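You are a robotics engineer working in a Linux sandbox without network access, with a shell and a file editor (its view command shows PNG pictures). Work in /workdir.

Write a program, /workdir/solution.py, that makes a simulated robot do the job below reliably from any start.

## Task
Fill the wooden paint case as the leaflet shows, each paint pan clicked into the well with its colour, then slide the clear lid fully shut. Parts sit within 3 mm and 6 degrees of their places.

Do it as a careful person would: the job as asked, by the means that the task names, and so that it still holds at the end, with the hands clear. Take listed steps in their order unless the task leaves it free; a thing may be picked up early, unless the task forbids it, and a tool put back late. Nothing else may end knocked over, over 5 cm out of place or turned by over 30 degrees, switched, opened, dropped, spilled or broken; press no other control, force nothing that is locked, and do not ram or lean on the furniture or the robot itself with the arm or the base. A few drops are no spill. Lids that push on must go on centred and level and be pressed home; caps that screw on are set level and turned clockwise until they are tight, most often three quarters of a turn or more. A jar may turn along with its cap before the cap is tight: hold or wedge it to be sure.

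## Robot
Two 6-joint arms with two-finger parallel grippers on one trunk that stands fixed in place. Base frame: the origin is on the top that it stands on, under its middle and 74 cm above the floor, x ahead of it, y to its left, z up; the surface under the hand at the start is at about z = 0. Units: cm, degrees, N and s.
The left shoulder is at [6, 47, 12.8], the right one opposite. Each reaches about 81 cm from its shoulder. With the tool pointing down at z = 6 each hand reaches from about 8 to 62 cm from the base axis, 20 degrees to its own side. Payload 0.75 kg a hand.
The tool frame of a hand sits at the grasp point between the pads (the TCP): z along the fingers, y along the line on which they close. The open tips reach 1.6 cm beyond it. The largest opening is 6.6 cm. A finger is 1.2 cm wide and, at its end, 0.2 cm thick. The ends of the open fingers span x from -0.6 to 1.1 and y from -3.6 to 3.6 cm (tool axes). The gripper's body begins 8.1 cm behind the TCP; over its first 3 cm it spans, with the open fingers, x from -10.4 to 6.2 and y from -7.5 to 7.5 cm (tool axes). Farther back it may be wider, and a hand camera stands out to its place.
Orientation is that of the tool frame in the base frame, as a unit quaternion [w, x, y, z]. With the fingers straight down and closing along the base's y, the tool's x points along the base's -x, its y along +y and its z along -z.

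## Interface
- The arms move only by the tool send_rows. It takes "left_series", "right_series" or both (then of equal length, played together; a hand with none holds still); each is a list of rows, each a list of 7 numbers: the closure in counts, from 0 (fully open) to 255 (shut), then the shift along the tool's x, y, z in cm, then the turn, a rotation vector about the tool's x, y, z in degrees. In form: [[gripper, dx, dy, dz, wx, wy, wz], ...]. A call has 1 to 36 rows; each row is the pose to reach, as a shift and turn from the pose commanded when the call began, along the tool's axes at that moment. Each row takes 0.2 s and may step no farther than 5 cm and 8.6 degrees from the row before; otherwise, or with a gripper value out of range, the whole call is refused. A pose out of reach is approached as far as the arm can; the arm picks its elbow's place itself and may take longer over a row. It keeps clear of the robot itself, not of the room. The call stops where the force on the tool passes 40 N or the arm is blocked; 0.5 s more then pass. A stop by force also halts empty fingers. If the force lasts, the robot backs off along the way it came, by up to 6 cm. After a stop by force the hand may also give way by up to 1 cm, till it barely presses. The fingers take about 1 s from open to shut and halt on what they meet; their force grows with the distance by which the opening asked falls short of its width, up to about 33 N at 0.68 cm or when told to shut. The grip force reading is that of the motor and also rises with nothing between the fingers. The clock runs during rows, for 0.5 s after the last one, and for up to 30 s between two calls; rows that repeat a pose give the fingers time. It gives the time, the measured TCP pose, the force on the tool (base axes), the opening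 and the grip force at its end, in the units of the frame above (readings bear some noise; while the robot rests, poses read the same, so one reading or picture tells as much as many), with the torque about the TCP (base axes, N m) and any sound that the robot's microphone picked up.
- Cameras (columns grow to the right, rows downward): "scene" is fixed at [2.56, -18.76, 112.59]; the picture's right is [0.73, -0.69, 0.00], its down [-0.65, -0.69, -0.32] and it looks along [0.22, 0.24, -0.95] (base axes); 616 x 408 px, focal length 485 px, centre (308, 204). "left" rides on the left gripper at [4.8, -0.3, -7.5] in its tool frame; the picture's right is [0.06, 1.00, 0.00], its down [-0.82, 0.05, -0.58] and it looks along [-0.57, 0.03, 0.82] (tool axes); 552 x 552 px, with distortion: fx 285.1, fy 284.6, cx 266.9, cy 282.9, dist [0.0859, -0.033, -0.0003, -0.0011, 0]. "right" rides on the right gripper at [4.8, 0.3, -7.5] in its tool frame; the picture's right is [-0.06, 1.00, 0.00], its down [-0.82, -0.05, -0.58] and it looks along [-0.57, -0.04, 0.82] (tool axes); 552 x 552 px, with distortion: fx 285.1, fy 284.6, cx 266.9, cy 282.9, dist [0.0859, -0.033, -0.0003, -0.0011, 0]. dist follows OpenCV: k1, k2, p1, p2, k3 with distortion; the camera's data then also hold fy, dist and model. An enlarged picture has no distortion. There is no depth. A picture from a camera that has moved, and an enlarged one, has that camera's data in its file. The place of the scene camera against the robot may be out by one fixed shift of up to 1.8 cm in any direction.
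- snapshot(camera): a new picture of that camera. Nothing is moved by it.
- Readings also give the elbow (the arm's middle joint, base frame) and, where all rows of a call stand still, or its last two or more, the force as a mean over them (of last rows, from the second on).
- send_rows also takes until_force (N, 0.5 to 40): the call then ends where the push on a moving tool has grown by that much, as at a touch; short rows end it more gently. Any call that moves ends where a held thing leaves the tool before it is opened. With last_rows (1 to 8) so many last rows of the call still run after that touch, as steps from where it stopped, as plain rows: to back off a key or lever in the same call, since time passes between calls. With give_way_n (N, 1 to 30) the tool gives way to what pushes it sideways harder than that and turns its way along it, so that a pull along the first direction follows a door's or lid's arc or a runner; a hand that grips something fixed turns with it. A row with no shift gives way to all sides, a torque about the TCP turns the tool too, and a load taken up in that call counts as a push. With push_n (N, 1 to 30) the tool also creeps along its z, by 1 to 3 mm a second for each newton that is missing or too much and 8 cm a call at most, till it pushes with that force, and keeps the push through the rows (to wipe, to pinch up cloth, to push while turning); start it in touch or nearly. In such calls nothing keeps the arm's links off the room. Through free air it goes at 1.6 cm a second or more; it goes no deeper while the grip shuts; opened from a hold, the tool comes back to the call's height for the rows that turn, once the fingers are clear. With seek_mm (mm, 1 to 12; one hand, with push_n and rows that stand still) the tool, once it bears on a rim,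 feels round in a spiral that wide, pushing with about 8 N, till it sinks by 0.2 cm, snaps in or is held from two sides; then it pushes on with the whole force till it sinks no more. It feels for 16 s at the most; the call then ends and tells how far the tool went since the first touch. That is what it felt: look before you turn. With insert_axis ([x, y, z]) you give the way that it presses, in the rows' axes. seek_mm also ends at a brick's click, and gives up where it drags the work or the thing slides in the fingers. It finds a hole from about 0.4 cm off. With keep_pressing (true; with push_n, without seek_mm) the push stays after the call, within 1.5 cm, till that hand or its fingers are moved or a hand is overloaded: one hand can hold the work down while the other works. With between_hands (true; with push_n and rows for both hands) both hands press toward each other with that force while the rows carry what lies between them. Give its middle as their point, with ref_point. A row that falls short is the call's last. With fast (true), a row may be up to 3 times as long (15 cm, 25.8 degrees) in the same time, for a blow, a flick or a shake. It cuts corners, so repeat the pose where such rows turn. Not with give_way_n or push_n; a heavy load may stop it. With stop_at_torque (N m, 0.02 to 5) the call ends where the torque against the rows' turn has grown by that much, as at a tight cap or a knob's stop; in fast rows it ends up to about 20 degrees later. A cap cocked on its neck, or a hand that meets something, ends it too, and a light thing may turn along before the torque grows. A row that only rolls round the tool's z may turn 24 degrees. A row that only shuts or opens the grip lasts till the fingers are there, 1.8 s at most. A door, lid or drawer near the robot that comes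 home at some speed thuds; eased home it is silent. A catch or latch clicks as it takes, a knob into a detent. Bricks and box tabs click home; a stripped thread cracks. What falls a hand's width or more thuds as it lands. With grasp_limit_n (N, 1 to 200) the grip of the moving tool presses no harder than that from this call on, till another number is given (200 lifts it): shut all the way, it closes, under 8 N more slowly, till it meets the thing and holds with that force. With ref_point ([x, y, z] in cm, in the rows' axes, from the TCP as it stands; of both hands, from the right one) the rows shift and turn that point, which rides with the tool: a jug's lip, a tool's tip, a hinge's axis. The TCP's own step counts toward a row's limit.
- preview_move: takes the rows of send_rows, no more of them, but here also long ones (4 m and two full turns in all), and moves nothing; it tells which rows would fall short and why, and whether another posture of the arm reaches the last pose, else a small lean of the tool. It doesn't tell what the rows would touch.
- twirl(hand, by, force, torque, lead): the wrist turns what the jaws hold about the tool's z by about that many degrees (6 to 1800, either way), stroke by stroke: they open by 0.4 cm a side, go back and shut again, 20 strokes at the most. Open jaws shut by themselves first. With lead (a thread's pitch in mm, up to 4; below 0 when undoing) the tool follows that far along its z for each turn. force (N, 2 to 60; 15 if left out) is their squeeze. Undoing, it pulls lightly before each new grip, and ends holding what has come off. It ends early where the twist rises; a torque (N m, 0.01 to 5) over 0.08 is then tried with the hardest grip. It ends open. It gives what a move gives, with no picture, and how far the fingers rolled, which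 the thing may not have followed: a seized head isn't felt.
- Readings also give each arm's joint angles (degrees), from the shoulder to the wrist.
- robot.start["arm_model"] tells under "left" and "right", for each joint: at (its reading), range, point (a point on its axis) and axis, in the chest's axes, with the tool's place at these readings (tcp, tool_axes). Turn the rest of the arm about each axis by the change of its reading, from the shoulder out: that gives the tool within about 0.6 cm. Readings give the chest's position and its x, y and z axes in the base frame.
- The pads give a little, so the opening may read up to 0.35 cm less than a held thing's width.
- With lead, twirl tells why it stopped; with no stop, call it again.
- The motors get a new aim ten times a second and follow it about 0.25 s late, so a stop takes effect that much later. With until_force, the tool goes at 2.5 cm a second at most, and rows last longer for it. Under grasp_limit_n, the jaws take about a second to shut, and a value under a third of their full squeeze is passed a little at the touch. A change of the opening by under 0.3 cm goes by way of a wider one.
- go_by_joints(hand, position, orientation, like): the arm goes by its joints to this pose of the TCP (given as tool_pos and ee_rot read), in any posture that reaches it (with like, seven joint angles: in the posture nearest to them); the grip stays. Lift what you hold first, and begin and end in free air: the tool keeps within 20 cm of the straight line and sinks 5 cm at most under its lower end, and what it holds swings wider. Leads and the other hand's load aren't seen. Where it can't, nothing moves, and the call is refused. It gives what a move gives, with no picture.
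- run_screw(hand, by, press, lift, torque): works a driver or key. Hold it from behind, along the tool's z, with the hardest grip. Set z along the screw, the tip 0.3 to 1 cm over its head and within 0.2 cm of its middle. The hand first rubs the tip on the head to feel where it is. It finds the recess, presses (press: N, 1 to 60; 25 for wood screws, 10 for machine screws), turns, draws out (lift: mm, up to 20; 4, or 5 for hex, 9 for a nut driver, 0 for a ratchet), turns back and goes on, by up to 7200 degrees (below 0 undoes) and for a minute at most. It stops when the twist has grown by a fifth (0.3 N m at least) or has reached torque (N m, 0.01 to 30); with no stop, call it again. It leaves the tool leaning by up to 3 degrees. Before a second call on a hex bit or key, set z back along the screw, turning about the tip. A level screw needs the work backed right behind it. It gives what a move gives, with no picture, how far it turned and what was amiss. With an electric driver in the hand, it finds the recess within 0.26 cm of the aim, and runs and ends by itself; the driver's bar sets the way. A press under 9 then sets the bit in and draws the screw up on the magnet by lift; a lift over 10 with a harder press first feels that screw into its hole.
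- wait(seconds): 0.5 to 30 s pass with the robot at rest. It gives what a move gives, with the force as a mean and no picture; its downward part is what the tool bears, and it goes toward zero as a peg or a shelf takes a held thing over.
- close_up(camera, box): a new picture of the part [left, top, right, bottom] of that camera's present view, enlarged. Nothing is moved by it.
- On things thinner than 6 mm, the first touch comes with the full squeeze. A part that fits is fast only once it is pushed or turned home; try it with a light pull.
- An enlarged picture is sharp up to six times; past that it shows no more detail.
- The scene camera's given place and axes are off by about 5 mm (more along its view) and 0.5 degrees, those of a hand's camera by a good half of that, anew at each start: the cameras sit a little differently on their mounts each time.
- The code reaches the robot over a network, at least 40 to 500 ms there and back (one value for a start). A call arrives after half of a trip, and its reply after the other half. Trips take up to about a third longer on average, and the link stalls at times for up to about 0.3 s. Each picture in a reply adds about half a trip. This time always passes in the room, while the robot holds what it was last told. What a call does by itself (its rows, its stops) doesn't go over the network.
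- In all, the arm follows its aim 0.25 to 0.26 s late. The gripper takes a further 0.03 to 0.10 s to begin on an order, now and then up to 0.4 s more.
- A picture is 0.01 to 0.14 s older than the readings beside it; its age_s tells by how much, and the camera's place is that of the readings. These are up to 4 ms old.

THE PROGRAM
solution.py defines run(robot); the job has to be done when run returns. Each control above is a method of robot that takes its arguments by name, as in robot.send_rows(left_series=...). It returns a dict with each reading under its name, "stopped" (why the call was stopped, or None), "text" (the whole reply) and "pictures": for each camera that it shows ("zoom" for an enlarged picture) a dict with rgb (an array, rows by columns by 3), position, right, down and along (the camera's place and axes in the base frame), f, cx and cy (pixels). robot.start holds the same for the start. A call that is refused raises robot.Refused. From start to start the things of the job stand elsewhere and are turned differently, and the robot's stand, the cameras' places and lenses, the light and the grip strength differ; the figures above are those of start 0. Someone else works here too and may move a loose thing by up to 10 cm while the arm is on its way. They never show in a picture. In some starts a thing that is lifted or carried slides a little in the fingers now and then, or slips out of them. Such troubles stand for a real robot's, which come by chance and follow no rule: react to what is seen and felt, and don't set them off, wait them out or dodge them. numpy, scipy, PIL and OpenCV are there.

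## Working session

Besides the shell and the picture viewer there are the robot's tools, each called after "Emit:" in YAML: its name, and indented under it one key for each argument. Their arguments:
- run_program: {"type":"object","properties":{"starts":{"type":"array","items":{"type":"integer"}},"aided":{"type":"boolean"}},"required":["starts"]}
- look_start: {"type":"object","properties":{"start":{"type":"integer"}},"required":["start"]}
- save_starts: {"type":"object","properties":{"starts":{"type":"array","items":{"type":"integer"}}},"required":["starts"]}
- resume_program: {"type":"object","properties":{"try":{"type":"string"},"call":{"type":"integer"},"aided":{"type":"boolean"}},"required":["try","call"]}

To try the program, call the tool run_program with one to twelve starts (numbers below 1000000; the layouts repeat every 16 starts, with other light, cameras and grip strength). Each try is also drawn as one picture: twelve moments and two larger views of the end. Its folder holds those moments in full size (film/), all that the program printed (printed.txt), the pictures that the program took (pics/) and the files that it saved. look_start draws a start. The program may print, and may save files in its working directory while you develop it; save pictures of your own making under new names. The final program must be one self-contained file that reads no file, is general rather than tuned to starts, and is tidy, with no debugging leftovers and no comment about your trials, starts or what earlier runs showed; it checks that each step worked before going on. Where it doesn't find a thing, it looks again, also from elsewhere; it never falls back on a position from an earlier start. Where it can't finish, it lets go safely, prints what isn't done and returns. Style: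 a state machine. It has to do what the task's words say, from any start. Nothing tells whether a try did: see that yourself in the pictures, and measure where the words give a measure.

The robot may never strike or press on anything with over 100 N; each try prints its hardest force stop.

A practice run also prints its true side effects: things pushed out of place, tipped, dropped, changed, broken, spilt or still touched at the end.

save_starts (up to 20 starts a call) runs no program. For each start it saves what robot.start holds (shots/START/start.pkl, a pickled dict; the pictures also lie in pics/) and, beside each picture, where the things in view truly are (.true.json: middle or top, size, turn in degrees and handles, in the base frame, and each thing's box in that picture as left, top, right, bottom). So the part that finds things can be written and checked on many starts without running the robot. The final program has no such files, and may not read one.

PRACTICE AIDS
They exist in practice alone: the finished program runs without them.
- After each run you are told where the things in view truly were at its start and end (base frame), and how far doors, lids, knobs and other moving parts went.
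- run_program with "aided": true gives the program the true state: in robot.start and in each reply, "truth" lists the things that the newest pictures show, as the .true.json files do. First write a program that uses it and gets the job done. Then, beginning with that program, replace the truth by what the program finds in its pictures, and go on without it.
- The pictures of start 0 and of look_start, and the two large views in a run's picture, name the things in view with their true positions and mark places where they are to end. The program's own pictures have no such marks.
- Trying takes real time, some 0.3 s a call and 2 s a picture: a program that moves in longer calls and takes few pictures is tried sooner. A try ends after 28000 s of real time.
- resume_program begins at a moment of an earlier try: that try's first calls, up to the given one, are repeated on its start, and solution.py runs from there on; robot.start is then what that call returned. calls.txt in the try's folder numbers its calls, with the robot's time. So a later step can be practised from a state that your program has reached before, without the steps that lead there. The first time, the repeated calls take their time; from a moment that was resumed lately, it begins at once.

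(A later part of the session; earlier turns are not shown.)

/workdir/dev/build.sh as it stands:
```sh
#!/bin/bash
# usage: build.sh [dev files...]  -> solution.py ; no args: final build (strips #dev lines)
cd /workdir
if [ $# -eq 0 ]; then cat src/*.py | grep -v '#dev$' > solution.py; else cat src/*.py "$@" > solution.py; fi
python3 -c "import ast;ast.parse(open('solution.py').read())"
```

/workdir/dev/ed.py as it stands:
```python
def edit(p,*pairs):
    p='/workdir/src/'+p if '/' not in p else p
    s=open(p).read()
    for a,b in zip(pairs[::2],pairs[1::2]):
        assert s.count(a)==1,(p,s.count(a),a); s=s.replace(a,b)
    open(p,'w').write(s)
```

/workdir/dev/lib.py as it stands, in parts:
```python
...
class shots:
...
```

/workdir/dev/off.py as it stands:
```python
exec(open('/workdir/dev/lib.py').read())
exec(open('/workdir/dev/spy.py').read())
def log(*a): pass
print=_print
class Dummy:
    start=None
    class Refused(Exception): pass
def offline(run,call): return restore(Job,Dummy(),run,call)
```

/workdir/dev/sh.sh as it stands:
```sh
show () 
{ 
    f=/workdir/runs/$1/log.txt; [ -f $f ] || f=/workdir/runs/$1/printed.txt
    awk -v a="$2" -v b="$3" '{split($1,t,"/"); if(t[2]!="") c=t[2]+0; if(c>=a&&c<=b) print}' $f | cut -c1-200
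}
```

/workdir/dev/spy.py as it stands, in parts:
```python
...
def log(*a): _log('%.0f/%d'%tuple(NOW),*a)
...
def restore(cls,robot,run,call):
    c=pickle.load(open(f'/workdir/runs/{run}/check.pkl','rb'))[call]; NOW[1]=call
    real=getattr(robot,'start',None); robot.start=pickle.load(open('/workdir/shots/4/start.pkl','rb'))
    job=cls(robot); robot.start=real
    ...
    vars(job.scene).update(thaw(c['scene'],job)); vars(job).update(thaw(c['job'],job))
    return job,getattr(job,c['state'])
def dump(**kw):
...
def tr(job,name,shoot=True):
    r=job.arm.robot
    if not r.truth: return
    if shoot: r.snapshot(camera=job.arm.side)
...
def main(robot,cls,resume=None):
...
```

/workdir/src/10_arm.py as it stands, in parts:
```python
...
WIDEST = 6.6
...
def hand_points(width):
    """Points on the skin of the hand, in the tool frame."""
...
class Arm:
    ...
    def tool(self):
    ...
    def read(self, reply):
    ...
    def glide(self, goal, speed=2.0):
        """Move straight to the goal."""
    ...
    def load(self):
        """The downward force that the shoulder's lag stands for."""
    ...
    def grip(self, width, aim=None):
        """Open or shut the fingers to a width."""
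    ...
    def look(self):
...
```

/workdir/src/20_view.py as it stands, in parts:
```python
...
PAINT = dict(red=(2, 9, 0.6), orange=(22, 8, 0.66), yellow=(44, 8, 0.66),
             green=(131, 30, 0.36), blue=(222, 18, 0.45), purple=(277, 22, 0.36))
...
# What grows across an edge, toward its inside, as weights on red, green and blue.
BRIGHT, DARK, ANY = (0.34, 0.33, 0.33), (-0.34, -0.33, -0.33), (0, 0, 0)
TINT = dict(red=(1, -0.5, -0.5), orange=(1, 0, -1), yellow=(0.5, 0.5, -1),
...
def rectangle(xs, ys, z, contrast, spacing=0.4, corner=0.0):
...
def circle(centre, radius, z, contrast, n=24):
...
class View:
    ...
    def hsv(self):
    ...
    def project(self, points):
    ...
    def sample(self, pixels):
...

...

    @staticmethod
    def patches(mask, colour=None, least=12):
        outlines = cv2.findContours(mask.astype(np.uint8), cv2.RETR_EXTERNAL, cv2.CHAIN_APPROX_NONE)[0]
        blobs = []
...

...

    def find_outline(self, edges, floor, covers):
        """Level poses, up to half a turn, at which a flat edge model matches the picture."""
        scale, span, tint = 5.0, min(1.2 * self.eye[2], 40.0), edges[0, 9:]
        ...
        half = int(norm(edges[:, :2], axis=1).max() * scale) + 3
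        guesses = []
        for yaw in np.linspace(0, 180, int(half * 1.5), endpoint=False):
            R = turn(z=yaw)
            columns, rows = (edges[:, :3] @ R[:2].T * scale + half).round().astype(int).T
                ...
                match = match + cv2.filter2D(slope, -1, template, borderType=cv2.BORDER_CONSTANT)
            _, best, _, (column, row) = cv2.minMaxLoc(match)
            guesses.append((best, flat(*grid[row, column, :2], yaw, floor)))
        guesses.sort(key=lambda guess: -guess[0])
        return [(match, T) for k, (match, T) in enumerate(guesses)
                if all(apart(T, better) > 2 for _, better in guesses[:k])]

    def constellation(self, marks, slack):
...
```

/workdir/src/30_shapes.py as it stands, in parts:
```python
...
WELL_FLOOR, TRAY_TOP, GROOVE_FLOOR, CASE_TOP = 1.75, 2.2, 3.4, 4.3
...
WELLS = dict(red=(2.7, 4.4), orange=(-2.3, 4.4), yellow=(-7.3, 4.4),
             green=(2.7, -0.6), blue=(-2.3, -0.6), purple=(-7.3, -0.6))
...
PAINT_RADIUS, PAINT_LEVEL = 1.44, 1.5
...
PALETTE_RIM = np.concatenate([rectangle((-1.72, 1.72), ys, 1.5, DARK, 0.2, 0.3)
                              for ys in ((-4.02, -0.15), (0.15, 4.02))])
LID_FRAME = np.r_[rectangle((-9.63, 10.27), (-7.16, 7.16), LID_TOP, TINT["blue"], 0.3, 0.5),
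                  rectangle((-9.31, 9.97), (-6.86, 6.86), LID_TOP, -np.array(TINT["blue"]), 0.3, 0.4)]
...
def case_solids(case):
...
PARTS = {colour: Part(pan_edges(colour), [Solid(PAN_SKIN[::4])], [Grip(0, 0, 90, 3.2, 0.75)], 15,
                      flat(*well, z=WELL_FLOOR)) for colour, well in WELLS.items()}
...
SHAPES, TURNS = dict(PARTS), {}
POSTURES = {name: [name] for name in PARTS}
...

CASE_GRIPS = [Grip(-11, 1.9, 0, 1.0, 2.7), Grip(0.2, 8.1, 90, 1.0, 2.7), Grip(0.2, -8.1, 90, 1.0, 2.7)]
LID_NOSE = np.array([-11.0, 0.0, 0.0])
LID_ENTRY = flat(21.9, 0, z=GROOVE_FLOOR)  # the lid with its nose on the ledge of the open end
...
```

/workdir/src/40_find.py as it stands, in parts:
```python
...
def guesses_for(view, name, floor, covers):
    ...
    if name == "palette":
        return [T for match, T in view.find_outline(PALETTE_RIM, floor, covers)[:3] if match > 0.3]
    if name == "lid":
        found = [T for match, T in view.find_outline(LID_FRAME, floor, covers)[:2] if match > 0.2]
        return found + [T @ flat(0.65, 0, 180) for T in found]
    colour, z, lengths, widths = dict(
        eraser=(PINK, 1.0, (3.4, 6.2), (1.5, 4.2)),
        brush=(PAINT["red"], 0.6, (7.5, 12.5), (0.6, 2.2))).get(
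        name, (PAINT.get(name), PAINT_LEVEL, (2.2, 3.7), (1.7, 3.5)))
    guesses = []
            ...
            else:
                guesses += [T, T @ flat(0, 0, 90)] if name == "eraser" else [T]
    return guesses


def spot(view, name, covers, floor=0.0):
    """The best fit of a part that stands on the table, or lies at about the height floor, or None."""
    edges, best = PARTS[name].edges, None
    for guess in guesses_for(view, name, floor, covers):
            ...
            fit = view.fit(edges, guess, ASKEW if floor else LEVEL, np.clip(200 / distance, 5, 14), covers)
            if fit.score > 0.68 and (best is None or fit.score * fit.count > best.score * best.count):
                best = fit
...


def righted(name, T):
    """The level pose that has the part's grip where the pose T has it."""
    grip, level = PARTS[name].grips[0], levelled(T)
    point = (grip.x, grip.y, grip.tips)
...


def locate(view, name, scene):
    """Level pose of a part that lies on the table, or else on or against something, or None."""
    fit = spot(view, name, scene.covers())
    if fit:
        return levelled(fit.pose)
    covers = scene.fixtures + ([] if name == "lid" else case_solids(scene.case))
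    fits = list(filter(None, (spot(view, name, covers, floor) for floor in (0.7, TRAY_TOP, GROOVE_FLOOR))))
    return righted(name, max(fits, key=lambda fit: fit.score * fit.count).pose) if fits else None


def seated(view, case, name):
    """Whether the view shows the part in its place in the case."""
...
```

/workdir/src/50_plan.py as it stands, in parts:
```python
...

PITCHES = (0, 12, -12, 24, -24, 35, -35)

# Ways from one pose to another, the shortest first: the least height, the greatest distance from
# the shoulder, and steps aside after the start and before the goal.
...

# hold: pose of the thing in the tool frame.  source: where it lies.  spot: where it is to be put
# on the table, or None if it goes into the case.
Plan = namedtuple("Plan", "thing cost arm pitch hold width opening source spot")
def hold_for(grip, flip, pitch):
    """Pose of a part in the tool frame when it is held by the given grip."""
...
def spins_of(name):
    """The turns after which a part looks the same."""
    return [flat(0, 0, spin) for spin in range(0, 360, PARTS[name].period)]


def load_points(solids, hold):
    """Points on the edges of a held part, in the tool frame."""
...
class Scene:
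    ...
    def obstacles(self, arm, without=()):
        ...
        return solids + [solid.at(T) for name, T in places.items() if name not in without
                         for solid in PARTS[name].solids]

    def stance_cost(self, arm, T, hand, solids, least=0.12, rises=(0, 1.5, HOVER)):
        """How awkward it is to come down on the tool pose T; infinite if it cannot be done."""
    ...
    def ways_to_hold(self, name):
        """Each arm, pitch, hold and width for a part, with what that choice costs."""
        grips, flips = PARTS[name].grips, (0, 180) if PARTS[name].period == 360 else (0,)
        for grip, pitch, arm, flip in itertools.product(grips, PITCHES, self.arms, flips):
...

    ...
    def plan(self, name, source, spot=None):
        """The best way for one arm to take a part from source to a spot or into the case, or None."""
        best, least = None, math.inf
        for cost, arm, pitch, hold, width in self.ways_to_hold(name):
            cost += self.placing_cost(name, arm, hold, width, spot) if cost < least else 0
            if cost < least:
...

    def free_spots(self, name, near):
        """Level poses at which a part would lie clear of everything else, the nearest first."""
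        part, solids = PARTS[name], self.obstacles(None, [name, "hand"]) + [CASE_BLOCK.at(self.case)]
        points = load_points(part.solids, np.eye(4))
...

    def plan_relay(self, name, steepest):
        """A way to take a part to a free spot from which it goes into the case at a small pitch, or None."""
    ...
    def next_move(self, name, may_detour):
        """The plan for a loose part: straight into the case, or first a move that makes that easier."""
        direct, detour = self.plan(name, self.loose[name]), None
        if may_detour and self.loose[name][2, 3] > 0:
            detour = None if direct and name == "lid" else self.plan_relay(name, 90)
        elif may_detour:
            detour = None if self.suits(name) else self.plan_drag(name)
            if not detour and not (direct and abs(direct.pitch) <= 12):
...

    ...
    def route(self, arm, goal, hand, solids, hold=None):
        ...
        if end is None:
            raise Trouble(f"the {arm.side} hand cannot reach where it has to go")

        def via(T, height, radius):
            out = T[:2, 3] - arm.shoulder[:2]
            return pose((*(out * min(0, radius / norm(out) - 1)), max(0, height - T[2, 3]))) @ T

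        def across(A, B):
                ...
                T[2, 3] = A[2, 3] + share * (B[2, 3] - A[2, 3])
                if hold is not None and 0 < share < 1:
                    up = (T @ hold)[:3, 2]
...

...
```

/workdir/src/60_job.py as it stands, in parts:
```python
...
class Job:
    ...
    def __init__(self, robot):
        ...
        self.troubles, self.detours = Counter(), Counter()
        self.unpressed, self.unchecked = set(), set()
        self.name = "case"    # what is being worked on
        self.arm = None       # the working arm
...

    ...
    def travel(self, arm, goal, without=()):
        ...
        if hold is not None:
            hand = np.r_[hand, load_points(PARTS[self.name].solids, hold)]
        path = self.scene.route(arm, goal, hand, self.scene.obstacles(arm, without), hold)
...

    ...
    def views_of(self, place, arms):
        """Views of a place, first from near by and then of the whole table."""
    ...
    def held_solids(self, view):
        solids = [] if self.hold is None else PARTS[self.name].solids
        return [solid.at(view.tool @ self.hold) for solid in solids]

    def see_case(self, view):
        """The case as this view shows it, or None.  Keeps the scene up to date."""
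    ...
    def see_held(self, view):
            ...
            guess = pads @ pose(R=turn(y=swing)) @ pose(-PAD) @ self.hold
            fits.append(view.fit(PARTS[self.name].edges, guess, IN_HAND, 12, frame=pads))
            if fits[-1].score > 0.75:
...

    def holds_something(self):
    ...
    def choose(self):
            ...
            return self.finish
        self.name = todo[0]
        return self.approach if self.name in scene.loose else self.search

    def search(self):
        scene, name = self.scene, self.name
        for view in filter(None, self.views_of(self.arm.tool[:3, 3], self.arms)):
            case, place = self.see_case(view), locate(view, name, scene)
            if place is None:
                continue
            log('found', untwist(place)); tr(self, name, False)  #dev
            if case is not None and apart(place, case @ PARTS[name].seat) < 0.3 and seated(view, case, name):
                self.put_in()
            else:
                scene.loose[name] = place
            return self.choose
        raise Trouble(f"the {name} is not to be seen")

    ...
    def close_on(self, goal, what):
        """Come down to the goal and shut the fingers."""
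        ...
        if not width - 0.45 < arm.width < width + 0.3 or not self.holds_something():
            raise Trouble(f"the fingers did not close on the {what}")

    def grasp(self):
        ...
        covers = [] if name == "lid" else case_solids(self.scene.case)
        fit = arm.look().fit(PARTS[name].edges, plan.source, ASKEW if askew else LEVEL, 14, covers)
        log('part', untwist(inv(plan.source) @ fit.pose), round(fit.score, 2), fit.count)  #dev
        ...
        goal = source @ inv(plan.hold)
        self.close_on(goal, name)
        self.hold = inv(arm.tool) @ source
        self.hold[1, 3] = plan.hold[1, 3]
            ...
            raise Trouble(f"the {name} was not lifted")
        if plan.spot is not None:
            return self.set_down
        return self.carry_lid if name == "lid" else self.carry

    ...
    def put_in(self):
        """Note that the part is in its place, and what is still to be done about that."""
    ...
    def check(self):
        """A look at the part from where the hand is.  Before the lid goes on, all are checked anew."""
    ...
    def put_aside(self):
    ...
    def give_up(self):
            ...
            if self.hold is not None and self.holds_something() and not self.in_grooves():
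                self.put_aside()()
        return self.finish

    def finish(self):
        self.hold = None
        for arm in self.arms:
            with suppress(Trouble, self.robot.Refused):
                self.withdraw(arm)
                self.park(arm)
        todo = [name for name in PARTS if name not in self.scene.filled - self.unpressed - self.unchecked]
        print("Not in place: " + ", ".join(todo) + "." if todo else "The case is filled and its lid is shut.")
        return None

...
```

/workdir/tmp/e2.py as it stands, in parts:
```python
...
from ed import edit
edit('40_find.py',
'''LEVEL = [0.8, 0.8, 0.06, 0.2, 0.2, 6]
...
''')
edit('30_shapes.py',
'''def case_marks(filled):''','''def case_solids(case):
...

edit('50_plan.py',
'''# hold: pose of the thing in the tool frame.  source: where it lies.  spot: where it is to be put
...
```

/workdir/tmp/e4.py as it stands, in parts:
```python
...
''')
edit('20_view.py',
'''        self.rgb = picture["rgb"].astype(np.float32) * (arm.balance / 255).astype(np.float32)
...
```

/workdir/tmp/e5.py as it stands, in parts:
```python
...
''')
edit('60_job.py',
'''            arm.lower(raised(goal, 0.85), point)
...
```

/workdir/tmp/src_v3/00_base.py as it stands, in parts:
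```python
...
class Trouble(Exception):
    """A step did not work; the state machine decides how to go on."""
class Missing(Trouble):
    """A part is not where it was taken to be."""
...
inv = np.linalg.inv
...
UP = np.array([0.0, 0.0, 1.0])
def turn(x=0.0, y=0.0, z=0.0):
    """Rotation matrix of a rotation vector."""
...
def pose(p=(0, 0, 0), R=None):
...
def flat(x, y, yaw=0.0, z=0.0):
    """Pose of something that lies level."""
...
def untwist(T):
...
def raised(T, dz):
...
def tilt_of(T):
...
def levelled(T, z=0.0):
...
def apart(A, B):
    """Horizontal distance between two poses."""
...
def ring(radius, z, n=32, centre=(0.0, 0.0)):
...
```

```bash
cd /workdir; cp -r src tmp/src_v4; cat dev/lib.py; cat > tmp/e6.py <<'EOF'
exec(open('/workdir/dev/ed.py').read())
edit('20_view.py',
'''        """Level poses, up to half a turn, at which a flat edge model matches the picture."""''',
'''        """Level poses, up to half a turn, at which a flat edge model matches the picture, the best first."""''',
'''        guesses = []
        for yaw in np.linspace(0, 180, int(half * 1.5), endpoint=False):
''','''        best, yaws = np.zeros((2, *shade.shape), np.float32)
        for yaw in np.linspace(0, 180, int(half * 1.5), endpoint=False):
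''',
'''            _, best, _, (column, row) = cv2.minMaxLoc(match)
            guesses.append((best, flat(*grid[row, column, :2], yaw, floor)))
        guesses.sort(key=lambda guess: -guess[0])
        return [(match, T) for k, (match, T) in enumerate(guesses)
                if all(apart(T, better) > 2 for _, better in guesses[:k])]
''','''            yaws[match > best] = yaw
            best = np.maximum(best, match)
        peaks = np.argwhere((best > least) & (best == cv2.dilate(best, np.ones((21, 21)))))
        return [flat(*grid[row, column, :2], yaws[row, column], floor)
                for row, column in sorted(peaks, key=lambda peak: -best[tuple(peak)])]
''',
'def find_outline(self, edges, floor, covers):','def find_outline(self, edges, floor, covers, least):',
'''BRIGHT, DARK, ANY = (0.34, 0.33, 0.33), (-0.34, -0.33, -0.33), (0, 0, 0)''',
'''BRIGHT, DARK, WHITE, ANY = (0.34, 0.33, 0.33), (-0.34, -0.33, -0.33), (0, 0, 1), (0, 0, 0)''')
edit('40_find.py',
'''        return [T for match, T in view.find_outline(PALETTE_RIM, floor, covers)[:3] if match > 0.3]
''','''        return view.find_outline(PALETTE_RIM, floor, covers, 0.3)[:3]
''',
'''        found = [T for match, T in view.find_outline(LID_FRAME, floor, covers)[:2] if match > 0.2]
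        return found + [T @ flat(0.65, 0, 180) for T in found]
''','''        found = view.find_outline(LID_FRAME, floor, covers, 0.2)[:2]
        return found + [T @ flat(0.65, 0, 180) for T in found]
    part, _, posture = name.partition(" ")
    if posture and part in WELLS:
        outline, spins = FALLEN_PAN[posture]
        found = [T for T in view.find_outline(outline, floor, covers, 0.3)
                 if view.is_white(T[:3, 3] + UP * outline[0, 2])]
        return [T @ flat(0, 0, spin) for T in found[:4] for spin in spins]
''',
'''        name, (PAINT.get(name), PAINT_LEVEL''','''        part, (PAINT.get(part), PAINT_LEVEL''',
'''if name == "eraser" else [T]''','''if part == "eraser" else [T]''',
'''    edges, best = PARTS[name].edges, None''','''    edges, best = SHAPES[name].edges, None''',
'''    grip, level = PARTS[name].grips[0], levelled(T)''','''    grip, level = SHAPES[name].grips[0], levelled(T)''',
'''def locate(view, name, scene):
    """Level pose of a part that lies on the table, or else on or against something, or None."""
    fit = spot(view, name, scene.covers())
    if fit:
        return levelled(fit.pose)
    covers = scene.fixtures + ([] if name == "lid" else case_solids(scene.case))
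    fits = list(filter(None, (spot(view, name, covers, floor) for floor in (0.7, TRAY_TOP, GROOVE_FLOOR))))
    return righted(name, max(fits, key=lambda fit: fit.score * fit.count).pose) if fits else None
''','''def locate(view, shapes, scene):
    """Which of a part's shapes lies on the table, or else on or against something, and its level pose."""
    walls = [] if "lid" in shapes else case_solids(scene.case)
    for floors, covers in (([0.0], scene.covers()), ([0.7, TRAY_TOP, GROOVE_FLOOR], scene.fixtures + walls)):
        found = []
        for name in shapes:
            fits = list(filter(None, (spot(view, name, covers, floor) for floor in floors)))
            if fits:
                fit = max(fits, key=lambda fit: fit.score * fit.count)
                place = righted(name, fit.pose) if floors[0] else levelled(fit.pose)
                found.append((fit.score + 0.05 * (name in PARTS), name, place))
                log('   locate', name, floors, untwist(fit.pose), round(fit.score, 2), fit.count)  #dev
        if found:
            return max(found, key=lambda option: option[0])[1:]
    return None, None
''')
edit('20_view.py','''    @staticmethod
    def patches(''','''    def is_white(self, point):
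        """Whether the picture is light and without colour round a point."""
        pixels = self.project(point + ring(0.4, 0, 6))
        _, saturation, value = cv2.cvtColor(self.sample(pixels[None]), cv2.COLOR_RGB2HSV)[0].T
        return saturation.max() < 0.25 and value.mean() > 0.8 * np.median(self.hsv[::8, ::8, 2])

    @staticmethod
    def patches(''')
edit('30_shapes.py','''
CASE_GRIPS =''','''# How a fallen pan looks from above, and the turns that this leaves open.
FALLEN_PAN = {"on its side": (rectangle((-0.75, 0.75), (-1.6, 1.6), 1.6, WHITE, 0.2), (0, 180)),
              "upside down": (circle((0, 0), 1.6, 1.5, WHITE, 48), (0,))}

CASE_GRIPS =''')
edit('50_plan.py',
'range(0, 360, PARTS[name].period)','range(0, 360, SHAPES[name].period)',
'''                         for solid in PARTS[name].solids]''','''                         for solid in SHAPES[name].solids]''',
'''grips, flips = PARTS[name].grips, (0, 180) if PARTS[name].period == 360''','''grips, flips = SHAPES[name].grips, (0, 180) if SHAPES[name].period == 360''',
'''part, solids = PARTS[name], self''','''part, solids = SHAPES[name], self''',
'''PITCHES = (0, 12, -12, 24, -24, 35, -35)
''','''PITCHES = (0, 12, -12, 24, -24, 35, -35)
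TURNING = ((0, -38), (180, 52))  # flip and pitch from which the hand clears the table after a quarter turn
''',
'''# hold: pose of the thing in the tool frame.  source: where it lies.  spot: where it is to be put
# on the table, or None if it goes into the case.''','''# thing: what is put down in the end.  hold: pose in the tool frame of what is taken.  source: where
# that lies.  spot: where it is to be put on the table, or None if it goes into the case.''',
'''        best, least = None, math.inf
        for cost, arm, pitch, hold, width in self.ways_to_hold(name):
''','''        if name in TURNS and spot is None:
            return self.plan_turn(name, source)
        best, least = None, math.inf
        for cost, arm, pitch, hold, width in self.ways_to_hold(name):
''',
'''    def free_spots(self, name, near):''','''    def plan_turn(self, name, source):
        """The best way to give a fallen part a quarter turn where it lies on the table, or None."""
        (after, frame), grip, plans = TURNS[name], SHAPES[name].grips[0], []
        opening, solids = min(grip.width + 2, WIDEST), self.obstacles(None, [name, "hand"])
        hand = hand_points(opening)
        for arm, (flip, pitch), spin in itertools.product(self.arms, TURNING, spins_of(name)):
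            hold, start = hold_for(grip, flip, pitch), source @ spin
            spot = start @ pose(R=turn(y=-90) @ frame[:3, :3])
            ends = start @ inv(hold), spot @ inv(hold @ frame)
            cost = sum(self.stance_cost(arm, T, hand, solids, least=1.0) for T in ends)
            if cost < math.inf:
                cost += 0.5 * (pitch > 0) + 1.5 * self.failures[after, arm.side, pitch]
                plans.append(Plan(after, cost, arm, pitch, hold, grip.width, opening, start, spot))
        return min(plans, key=lambda plan: plan.cost, default=None)

    def free_spots(self, name, near):''',
'''        direct, detour = self.plan(name, self.loose[name]), None
        if may_detour and self.loose[name][2, 3] > 0:
''','''        direct, detour = self.plan(name, self.loose[name]), None
        if name in TURNS:
            detour = None if direct and direct.cost < 4 and self.loose[name][2, 3] == 0 else self.plan_relay(name, 90)
        elif may_detour and self.loose[name][2, 3] > 0:
''',
'''                if hold is not None and 0 < share < 1:''','''                if upright and 0 < share < 1:''',
'''            raise Trouble(f"the {arm.side} hand cannot reach where it has to go")

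        def via''','''            raise Trouble(f"the {arm.side} hand cannot reach where it has to go")
        upright = hold is not None and tilt_of(start @ hold) < 30

        def via''')
edit('60_job.py',
'load_points(PARTS[self.name].solids, hold)','load_points(SHAPES[self.name].solids, hold)',
'solids = [] if self.hold is None else PARTS[self.name].solids','solids = [] if self.hold is None else SHAPES[self.name].solids',
'view.fit(PARTS[self.name].edges, guess','view.fit(SHAPES[self.name].edges, guess',
'fit = arm.look().fit(PARTS[name].edges, plan.source','fit = arm.look().fit(SHAPES[name].edges, plan.source',
'''        self.unpressed, self.unchecked = set(), set()
''','''        self.touched, self.unpressed, self.unchecked = set(), set(), set()
''',
'''        self.name = todo[0]
''','''        self.name = next((shape for shape in POSTURES[todo[0]] if shape in scene.loose), todo[0])
''',
'''        scene, name = self.scene, self.name
        for view in filter(None, self.views_of(self.arm.tool[:3, 3], self.arms)):
            case, place = self.see_case(view), locate(view, name, scene)
            if place is None:
                continue
            log('found', untwist(place)); tr(self, name, False)  #dev
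            if case is not None and apart(place, case @ PARTS[name].seat) < 0.3 and seated(view, case, name):
                self.put_in()
            else:
                scene.loose[name] = place
''','''        """Look for a part.  One that the fingers have touched may have fallen over."""
        scene, name = self.scene, self.name
        for view in filter(None, self.views_of(self.arm.tool[:3, 3], self.arms)):
            case = self.see_case(view)
            shape, place = locate(view, POSTURES[name] if name in self.touched else [name], scene)
            if shape is None:
                continue
            log('found', shape, untwist(place)); tr(self, name, False)  #dev
            if (shape == name and case is not None and apart(place, case @ PARTS[name].seat) < 0.3
                    and seated(view, case, name)):
                self.put_in()
            else:
                scene.loose[shape] = place
''',
'''            raise Trouble(f"the fingers did not close on the {what}")''','''            raise Missing(f"the fingers did not close on the {what}")''',
'''        self.close_on(goal, name)
''','''        self.touched.add(name)
        self.close_on(goal, name)
''',
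'''        if plan.spot is not None:
            return self.set_down
''','''        if plan.thing != name:
            self.name, self.hold = plan.thing, self.hold @ TURNS[name][1]
        if plan.spot is not None:
            return self.set_down
''',
'''                self.put_aside()()
        return self.finish
''','''                self.put_aside()()
        return self.finish if self.hold is None else self.lay_down

    def lay_down(self):
        """Take what is still in the hand straight down till it rests on something."""
        arm = self.arm
        with suppress(Trouble, self.robot.Refused):
            for _ in range(int((arm.tool @ self.hold)[2, 3] / 0.6) + 1):
                if not (self.holds_something() and arm.glide(raised(arm.tool, -0.6), 0.5)) or arm.load() > 5:
                    break
        return self.finish
''')
edit('/workdir/dev/spy.py','''    r=job.arm.robot
''','''    r=job.arm.robot; name=name.split()[0]
''')
EOF
python3 tmp/e6.py; dev/build.sh dev/spy.py dev/go.py; grep -n "find_outline" -r dev src | cut -c1-120
```

```text
import sys,glob,pickle,time
exec(''.join(open(f).read() for f in sorted(glob.glob('/workdir/src/*.py'))))
np.set_printoptions(suppress=True,linewidth=220,precision=2)
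sys.path.insert(0,'/workdir/dev')
from mont import mont
class FakeRobot:
    def __init__(s,start): s.start=start
def draw(view,edges,T,img=None,col=(0,255,0),scale=1,covers=(),allpts=False):
    if img is None:
        img=cv2.resize((np.clip(view.rgb*view.gains,0,1)*255).astype(np.uint8)[:,:,::-1].copy(),None,fx=scale,fy=scale,interpolation=cv2.INTER_CUBIC)
    P=apply(T,edges[:,:3]); 
    if not allpts: P=P[view.sees(P,covers)]
    for u in (view.project(P)+.5)*scale-.5:
        if np.abs(u).max()<5000: cv2.circle(img,(int(round(u[0])),int(round(u[1]))),1 if scale>1 else 0,col,-1)
    return img
def mkview(a,q,w,p):
    a.q=q; a.width=w; return View(a,p)
def table_balance(pics):
    r=[]
    for p in pics:
        px=p['rgb'][:240:3,::3].reshape(-1,3).astype(float); v=px.max(1); s=1-px.min(1)/np.maximum(v,1)
        k=(v>110)&(v<250)&(s<.38); r.append(px[k]/px[k][:,1:2])
    m=np.median(np.concatenate(r),0); return TABLE_TINT/m
def allviews():
    D=pickle.load(open('/workdir/tmp/D.pkl','rb'))
    for st,d in D.items():
        L=d['L']; arms={s:Arm(FakeRobot(L['start']),s) for s in('left','right')}
        for s,a in arms.items(): a.cal=d['cal'][s]; a.balance=table_balance([x[4] for x in L['shots'] if x[0]==s and x[1]=='survey'])
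        tr={n:flat(*(np.array(t['centre'][:2])+d['shift']),t['yaw']) for n,t in L['truth'].items()}
        for s,tag,q,w,p in L['shots']: yield st,tag,mkview(arms[s],q,w,p),tr
def rect(v,T,z,xr,yr,res=40,grid=True):
    xs=np.arange(xr[0],xr[1],1/res); ys=np.arange(yr[1],yr[0],-1/res); X,Y=np.meshgrid(xs,ys)
    uv=v.project(apply(T,np.c_[X.ravel(),Y.ravel(),np.full(X.size,z)])).astype(np.float32)
    im=(np.clip(cv2.remap(v.rgb*v.gains,uv[:,0].reshape(X.shape),uv[:,1].reshape(X.shape),cv2.INTER_CUBIC),0,1)*255).astype(np.uint8)[:,:,::-1].copy()
    if grid:
        for x in range(int(np.ceil(xr[0])),int(xr[1])+1):
            cv2.putText(im,str(x),(int((x-xr[0])*res)-6,12),0,.4,(0,0,255),1)
            for y in range(int(np.ceil(yr[0])),int(yr[1])+1): cv2.circle(im,(int((x-xr[0])*res),int((yr[1]-y)*res)),1,(0,0,255),-1)
        for y in range(int(np.ceil(yr[0])),int(yr[1])+1): cv2.putText(im,str(y),(0,int((yr[1]-y)*res)+4),0,.4,(0,0,255),1)
    return im

LONG=dict(palette='mixing palette',brush='paint brush',eraser='eraser',lid='clear sliding lid',case='wooden paint case',leaflet='leaflet',carton='taped stock carton',**{c:c+' paint pan' for c in PAINT})
def picfile(run,k):
    calls=[int(l.split()[0]) for l in open(f'/workdir/runs/{run}/calls.txt') if 'snapshot' in l]
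    files=sorted((f for f in glob.glob(f'/workdir/runs/{run}/pics/*.png') if '/000_' not in f),key=lambda f:int(f.split('/')[-1].split('_')[0]))
    return files[calls.index(k)-len(calls)]
class shots:
    def __init__(s,run):
        s.run=run; s.d={x['call']:x for x in pickle.load(open(f'/workdir/runs/{run}/log.pkl','rb'))['shots']}; s.st=pickle.load(open('/workdir/shots/4/start.pkl','rb'))
    def __iter__(s): return iter(s.d)
    def __getitem__(s,k):
        x=s.d[k]; a=Arm(FakeRobot(s.st),x['side']); a.cal=x['cal']; a.balance=x['balance']; a.mount=x['mount']; a.shoulder=x['shoulder']; a.last_view=None
        p=dict(x['picture'])
        if 'rgb' not in p: p['rgb']=cv2.imread(picfile(s.run,k))[:,:,::-1].copy()
        return mkview(a,x['q'],x['width'],p)
def log(*a): pass
def tile(ims,cols,path='/workdir/tmp/a.png',scale=1):
    ims=list(ims)+[np.zeros_like(ims[0])]*(-len(ims)%cols)
    cv2.imwrite(path,cv2.resize(np.vstack([np.hstack(ims[i:i+cols]) for i in range(0,len(ims),cols)]),None,fx=scale,fy=scale,interpolation=cv2.INTER_AREA))
dev/t_pal.py:9:    g=v.find_outline(E,0,cov); k+=1
src/20_view.py:225:    def find_outline(self, edges, floor, covers, least):
src/40_find.py:14:        return view.find_outline(PALETTE_RIM, floor, covers, 0.3)[:3]
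src/40_find.py:16:        found = view.find_outline(LID_FRAME, floor, covers, 0.2)[:2]
src/40_find.py:21:        found = [T for T in view.find_outline(outline, floor, covers, 0.3)
```

```bash
cd /workdir; source dev/sh.sh; show 020_start19 185 215 | head -50; cat > tmp/t_fall.py <<'EOF'
exec(open('/workdir/dev/off.py').read())
log=_print
job,state=offline('020_start19',198)
print(state, job.name)
S=shots('020_start19')
for k in [k for k in S if 198<k<225]:
    v=S[k]; t=time.time()
    s,p=locate(v,POSTURES['blue'],job.scene)
    print(k,s,p is not None and untwist(inv(job.scene.case)@p),round(time.time()-t,2))
    if s and k==200:
        job.scene.loose[s]=p; t=time.time(); pl=job.scene.next_move(s,True); print(pl and (pl.thing,pl.cost,pl.arm.side,pl.pitch,untwist(pl.spot)),time.time()-t)
        job.scene.loose[s]=pl.spot; pl=job.scene.next_move(s,True); print(pl and (pl.thing,pl.cost,pl.arm.side,pl.pitch,untwist(pl.source),untwist(pl.spot)),time.time()-t)
        del job.scene.loose[s]; s=pl.thing; job.scene.loose[s]=pl.spot; pl=job.scene.next_move(s,True); print(pl and (pl.thing,pl.cost,pl.arm.side,pl.pitch,untwist(pl.source),untwist(pl.spot)),time.time()-t)
        del job.scene.loose[s]
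EOF
python3 tmp/t_fall.py; tail -22 runs/020_start19/printed.txt | cut -c1-200
```

```text
340/185    truth green [-0.08 -0.01  2.5 ] yaw -5.0 tilt 0 [1.7, 3.2] case [31.3, 3.3, 2.2] -92.0 0
340/185 seated green [-0.01  0.01 -0.01 -0.02  0.02  0.  ] 0.75 36 rise 0.0
340/185 STATE choose green
340/185 STATE approach blue
340/185 plan blue left 1.44 [ 9.15 -5.51  2.42] pitch -12 width 3.2 5.2 spot False
345/186 STATE grasp blue
345/187 part [-0.02 -0.08 -0.01 -0.    0.01  0.  ] 1.0 48
350/189    lower [ 0.06 -0.02  0.49 -0.01 -0.21 -0.03] -0.3
351/190    lower [-0.02 -0.05  0.28 -0.08  0.03  0.08] 1.5
352/191    lower [-0.02 -0.11 -0.05  0.05  0.14  0.07] -0.2
354/192 grasped [ 0.02 -0.1  -0.02  0.15  0.    0.06] 3.03
356/193 STATE carry blue
361/194    >> ['stopped in row 18 (left hand): the held thing left the tool; the commanded pose is now the measured one']
Trouble: the left arm was stopped on its way.
361/194 STATE recover blue
367/198 STATE choose blue
367/198 STATE search blue
369/200 case (array([-0.03,  0.02,  0.02, -0.13,  0.04,  0.08]), np.float64(0.85), 550)
374/202 case (array([-0.01,  0.05,  0.03, -0.07,  0.03, -0.03]), np.float64(0.86), 441)
383/205 case (array([ 0.11, -0.03,  0.03,  0.04, -0.21, -0.18]), np.float64(0.86), 428)
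392/208 case (array([-0.02, -0.08, -0.01,  0.13, -0.07,  0.1 ]), np.float64(0.92), 510)
397/210 case (array([-0.09,  0.09,  0.02,  0.22, -0.01,  0.03]), np.float64(0.93), 544)
406/213 case (array([ 0.05,  0.01, -0.  ,  0.21,  0.04, -0.11]), np.float64(0.9), 503)
<bound method Job.search of <__main__.Job object at 0x7fac9b9e3230>> blue
   locate blue upside down [0.7, 2.2, 3.4] [32.92  7.99  2.23 -2.73 -1.94  0.83] 0.98 43
200 blue upside down [-4.31  1.64  2.23  0.    0.   92.23] 1.72
Trouble: the left arm was stopped on its way.
Trouble: the blue is not to be seen.
Trouble: the blue is not to be seen.
Trouble: the blue is not to be seen.
Trouble: the blue is not to be seen.
Trouble: the blue is not to be seen.
Trouble: the blue is not to be seen.
Trouble: the blue is not to be seen.
Trouble: the blue is not to be seen.
Not in place: blue, purple, palette, eraser, brush, lid.Traceback (most recent call last):
  File "/workdir/tmp/t_fall.py", line 11, in <module>
    job.scene.loose[s]=p; t=time.time(); pl=job.scene.next_move(s,True); print(pl and (pl.thing,pl.cost,pl.arm.side,pl.pitch,untwist(pl.spot)),time.time()-t)
                                            ~~~~~~~~~~~~~~~~~~~^^^^^^^^
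  File "<string>", line 1380, in next_move
  File "<string>", line 1343, in plan_relay
  File "<string>", line 1303, in plan
  File "<string>", line 1325, in plan_turn
KeyError: ('blue on its side', 'right', 52)
```

```bash
cd /workdir; python3 - <<'EOF'
exec(open('/workdir/dev/ed.py').read())
edit('/workdir/dev/spy.py','''    return job,getattr(job,c['state'])''','''    job.scene.failures=Counter(job.scene.failures); job.troubles=Counter(job.troubles); job.detours=Counter(job.detours)
    return job,getattr(job,c['state'])''')
EOF
python3 tmp/t_fall.py
```

```text
<bound method Job.search of <__main__.Job object at 0x7fc24b1e7230>> blue
   locate blue upside down [0.7, 2.2, 3.4] [32.92  7.99  2.23 -2.73 -1.94  0.83] 0.98 43
200 blue upside down [-4.31  1.64  2.23  0.    0.   92.23] 1.81
('blue upside down', np.float64(3.1348267555264666), 'left', 0, array([24., 24.,  0.,  0.,  0.,  0.])) 10.135804414749146
('blue on its side', np.float64(0.5663441310605083), 'left', -38, array([24., 24.,  0.,  0.,  0.,  0.]), array([24., 24.,  0.,  0.,  0.,  0.])) 10.274189949035645
('blue', np.float64(0.5717545538241885), 'left', -38, array([24., 24.,  0.,  0.,  0.,  0.]), array([24., 24.,  0.,  0.,  0.,  0.])) 10.28165578842163
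   locate blue upside down [0.7, 2.2, 3.4] [32.99  8.07  2.34  0.4  -0.32  0.51] 1.0 65
202 blue upside down [-4.38  1.71  2.34  0.    0.   91.86] 1.65
   locate blue upside down [0.7, 2.2, 3.4] [32.97  7.96  2.14  1.52 -3.08  0.52] 1.0 43
205 blue upside down [-4.26  1.68  2.14  0.    0.   91.83] 1.47
   locate blue upside down [0.7, 2.2, 3.4] [32.84  7.99  2.06  0.04  0.47  0.17] 0.92 37
208 blue upside down [-4.3   1.58  2.06  0.    0.   91.53] 1.61
   locate blue upside down [0.7, 2.2, 3.4] [32.96  8.07  2.07  0.42 -0.81 11.65] 0.9 37
210 blue upside down [ -4.38   1.68   2.07   0.     0.   103.  ] 1.61
   locate blue on its side [0.7, 2.2, 3.4] [26.76 -3.    4.14 -1.08 20.93 -1.47] 0.69 43
   locate blue upside down [0.7, 2.2, 3.4] [32.94  7.98  2.1   0.01  1.   12.05] 1.0 41
213 blue upside down [ -4.29   1.68   2.1    0.     0.   103.4 ] 1.51
   locate blue upside down [0.7, 2.2, 3.4] [32.9   8.1   2.2   0.23  1.07 -0.19] 1.0 40
217 blue upside down [-4.41  1.64  2.2   0.    0.   91.16] 2.07
219 None False 1.87
221 None False 1.8
   locate blue on its side [0.7, 2.2, 3.4] [ 14.63 -12.     3.42 -15.06 -14.98 -92.17] 0.74 48
   locate blue upside down [0.7, 2.2, 3.4] [ 15.06 -11.69   3.63  15.54  -2.07  11.18] 0.77 50
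223 blue upside down [ 15.88 -15.74   3.62   0.     0.   102.13] 2.0
```

```bash
cd /workdir; cat > tmp/t_fp.py <<'EOF'
exec(open('/workdir/dev/off.py').read())
run=sys.argv[1]
C=pickle.load(open(f'/workdir/runs/{run}/check.pkl','rb')); S=shots(run); ks=[k for k in S if k>min(c for c in C if C[c]['state'] in('approach',))-30]
out=[]
for k in ks[::2]:
    c=max([c for c in C if c<=k and C[c]['scene']['case'] is not None])
    job,state=offline(run,c); v=S[k]
    if job.hold is not None or C[c]['state']=='calibrate': continue
    sc=job.scene
    for name in ('blue on its side','blue upside down'):
        for floor in (0,.7,2.2,3.4):
            cov=sc.covers() if not floor else sc.fixtures+case_solids(sc.case)
            f=spot(v,name,cov,floor)
            if f:
                places={**sc.loose,**{n:sc.case@PARTS[n].seat for n in sc.filled}}
                near=min(places,key=lambda n:apart(places[n],f.pose))
                print(run,k,name,floor,untwist(f.pose),round(f.score,2),f.count,near,round(apart(places[near],f.pose),1),flush=True)
EOF
for s in 16 18 20 21 22 25 27 30; do python3 tmp/t_fp.py 020_start$s > tmp/fp_$s.txt 2>&1 & done; wait; cat tmp/fp_*.txt | wc -l; cat tmp/fp_*.txt | sed 's/.*\] //' | sort -r | head -40; nproc
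```

```text
24
0.82 27 palette 20.0
0.78 51 palette 2.8
0.77 50 palette 1.7
0.75 49 palette 2.4
0.75 49 palette 1.6
0.75 43 red 2.7
0.74 48 green 2.3
0.73 32 palette 5.8
0.72 47 red 3.4
0.72 47 palette 1.5
0.72 39 palette 3.0
0.71 46 red 8.4
0.71 46 palette 2.1
0.71 46 palette 1.8
0.71 46 palette 0.2
0.69 45 red 4.1
0.69 45 palette 3.4
0.69 45 palette 2.5
0.69 45 palette 1.6
0.69 45 palette 1.4
0.69 41 palette 2.5
0.69 40 palette 3.1
0.69 40 palette 2.3
0.69 38 palette 1.1
2
```

```bash
cd /workdir; python3 - <<'EOF'
exec(open('/workdir/dev/ed.py').read())
edit('40_find.py','''            if fit.score > 0.68 and (best''','''            if fit.score > least and (best''','''    edges, best = SHAPES[name].edges, None''','''    edges, least, best = SHAPES[name].edges, 0.85 if name in TURNS else 0.68, None''')
EOF
cat > tmp/go_blue.py <<'EOF'
class J(Job):
    def choose(self):
        if 'blue' in self.scene.filled: return self.finish
        self.touched.add('blue')
        return super().choose()
def run(robot): main(robot,J,resume=('020_start19',198))
EOF
dev/build.sh dev/spy.py tmp/go_blue.py
```

```text
(no output)
```

Emit:
resume_program:
  try: "runs/020_start19"
  call: 198
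  aided: true

```text
start 19: the program ran to its end; ended at 984 s after 277 calls; force stops 0; side effects: none; picture: runs/021_start19/film.png
truly, at the start (base frame, cm): wooden paint case middle [31.3, 3.3, 2.2], turned -92.0 degrees; mixing palette middle [15.0, -20.0, 0.8], turned -3.0 degrees; paint brush middle [15.4, -6.6, 0.6], turned -106.0 degrees; eraser middle [4.8, -23.3, 0.8], turned -25.0 degrees; clear sliding lid middle [24.1, -39.0, 1.1], turned 73.0 degrees; yellow paint pan middle [12.4, 24.5, 0.8], turned -41.0 degrees; orange paint pan middle [28.4, 30.0, 0.8], turned 22.0 degrees; red paint pan middle [24.0, 23.3, 0.8], turned 43.0 degrees; purple paint pan middle [35.2, 24.0, 0.8], turned 63.0 degrees; blue paint pan middle [8.7, -5.6, 0.8], turned 33.0 degrees; green paint pan middle [13.2, 12.4, 0.8], turned 166.0 degrees; leaflet middle [56.2, 2.2, 13.3], turned -89.0 degrees
truly, at the end (base frame, cm): wooden paint case middle [31.3, 3.3, 2.2], turned -92.0 degrees; mixing palette middle [15.0, -20.0, 0.8], turned -3.0 degrees; paint brush middle [15.4, -6.6, 0.6], turned -106.0 degrees; eraser middle [4.8, -23.3, 0.8], turned -25.0 degrees; clear sliding lid middle [24.1, -39.0, 1.1], turned 73.0 degrees; yellow paint pan middle [36.0, 10.5, 2.5], turned 27.0 degrees; orange paint pan middle [35.8, 5.5, 2.5], turned 54.0 degrees; red paint pan middle [35.6, 0.5, 2.5], turned 74.0 degrees; purple paint pan middle [35.2, 24.0, 0.8], turned 63.0 degrees; blue paint pan middle [30.8, 5.7, 2.5], turned -20.0 degrees; green paint pan middle [30.6, 0.7, 2.5], turned -157.0 degrees; taped stock carton middle [58.5, -50.0, 6.5], turned -88.0 degrees
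Trouble: the blue is not to be seen.
Trouble: the blue upside down is no longer where it was seen.
Trouble: the blue on its side is no longer where it was seen.
Trouble: the blue on its side is no longer where it was seen.
Not in place: purple, palette, eraser, brush, lid.
```

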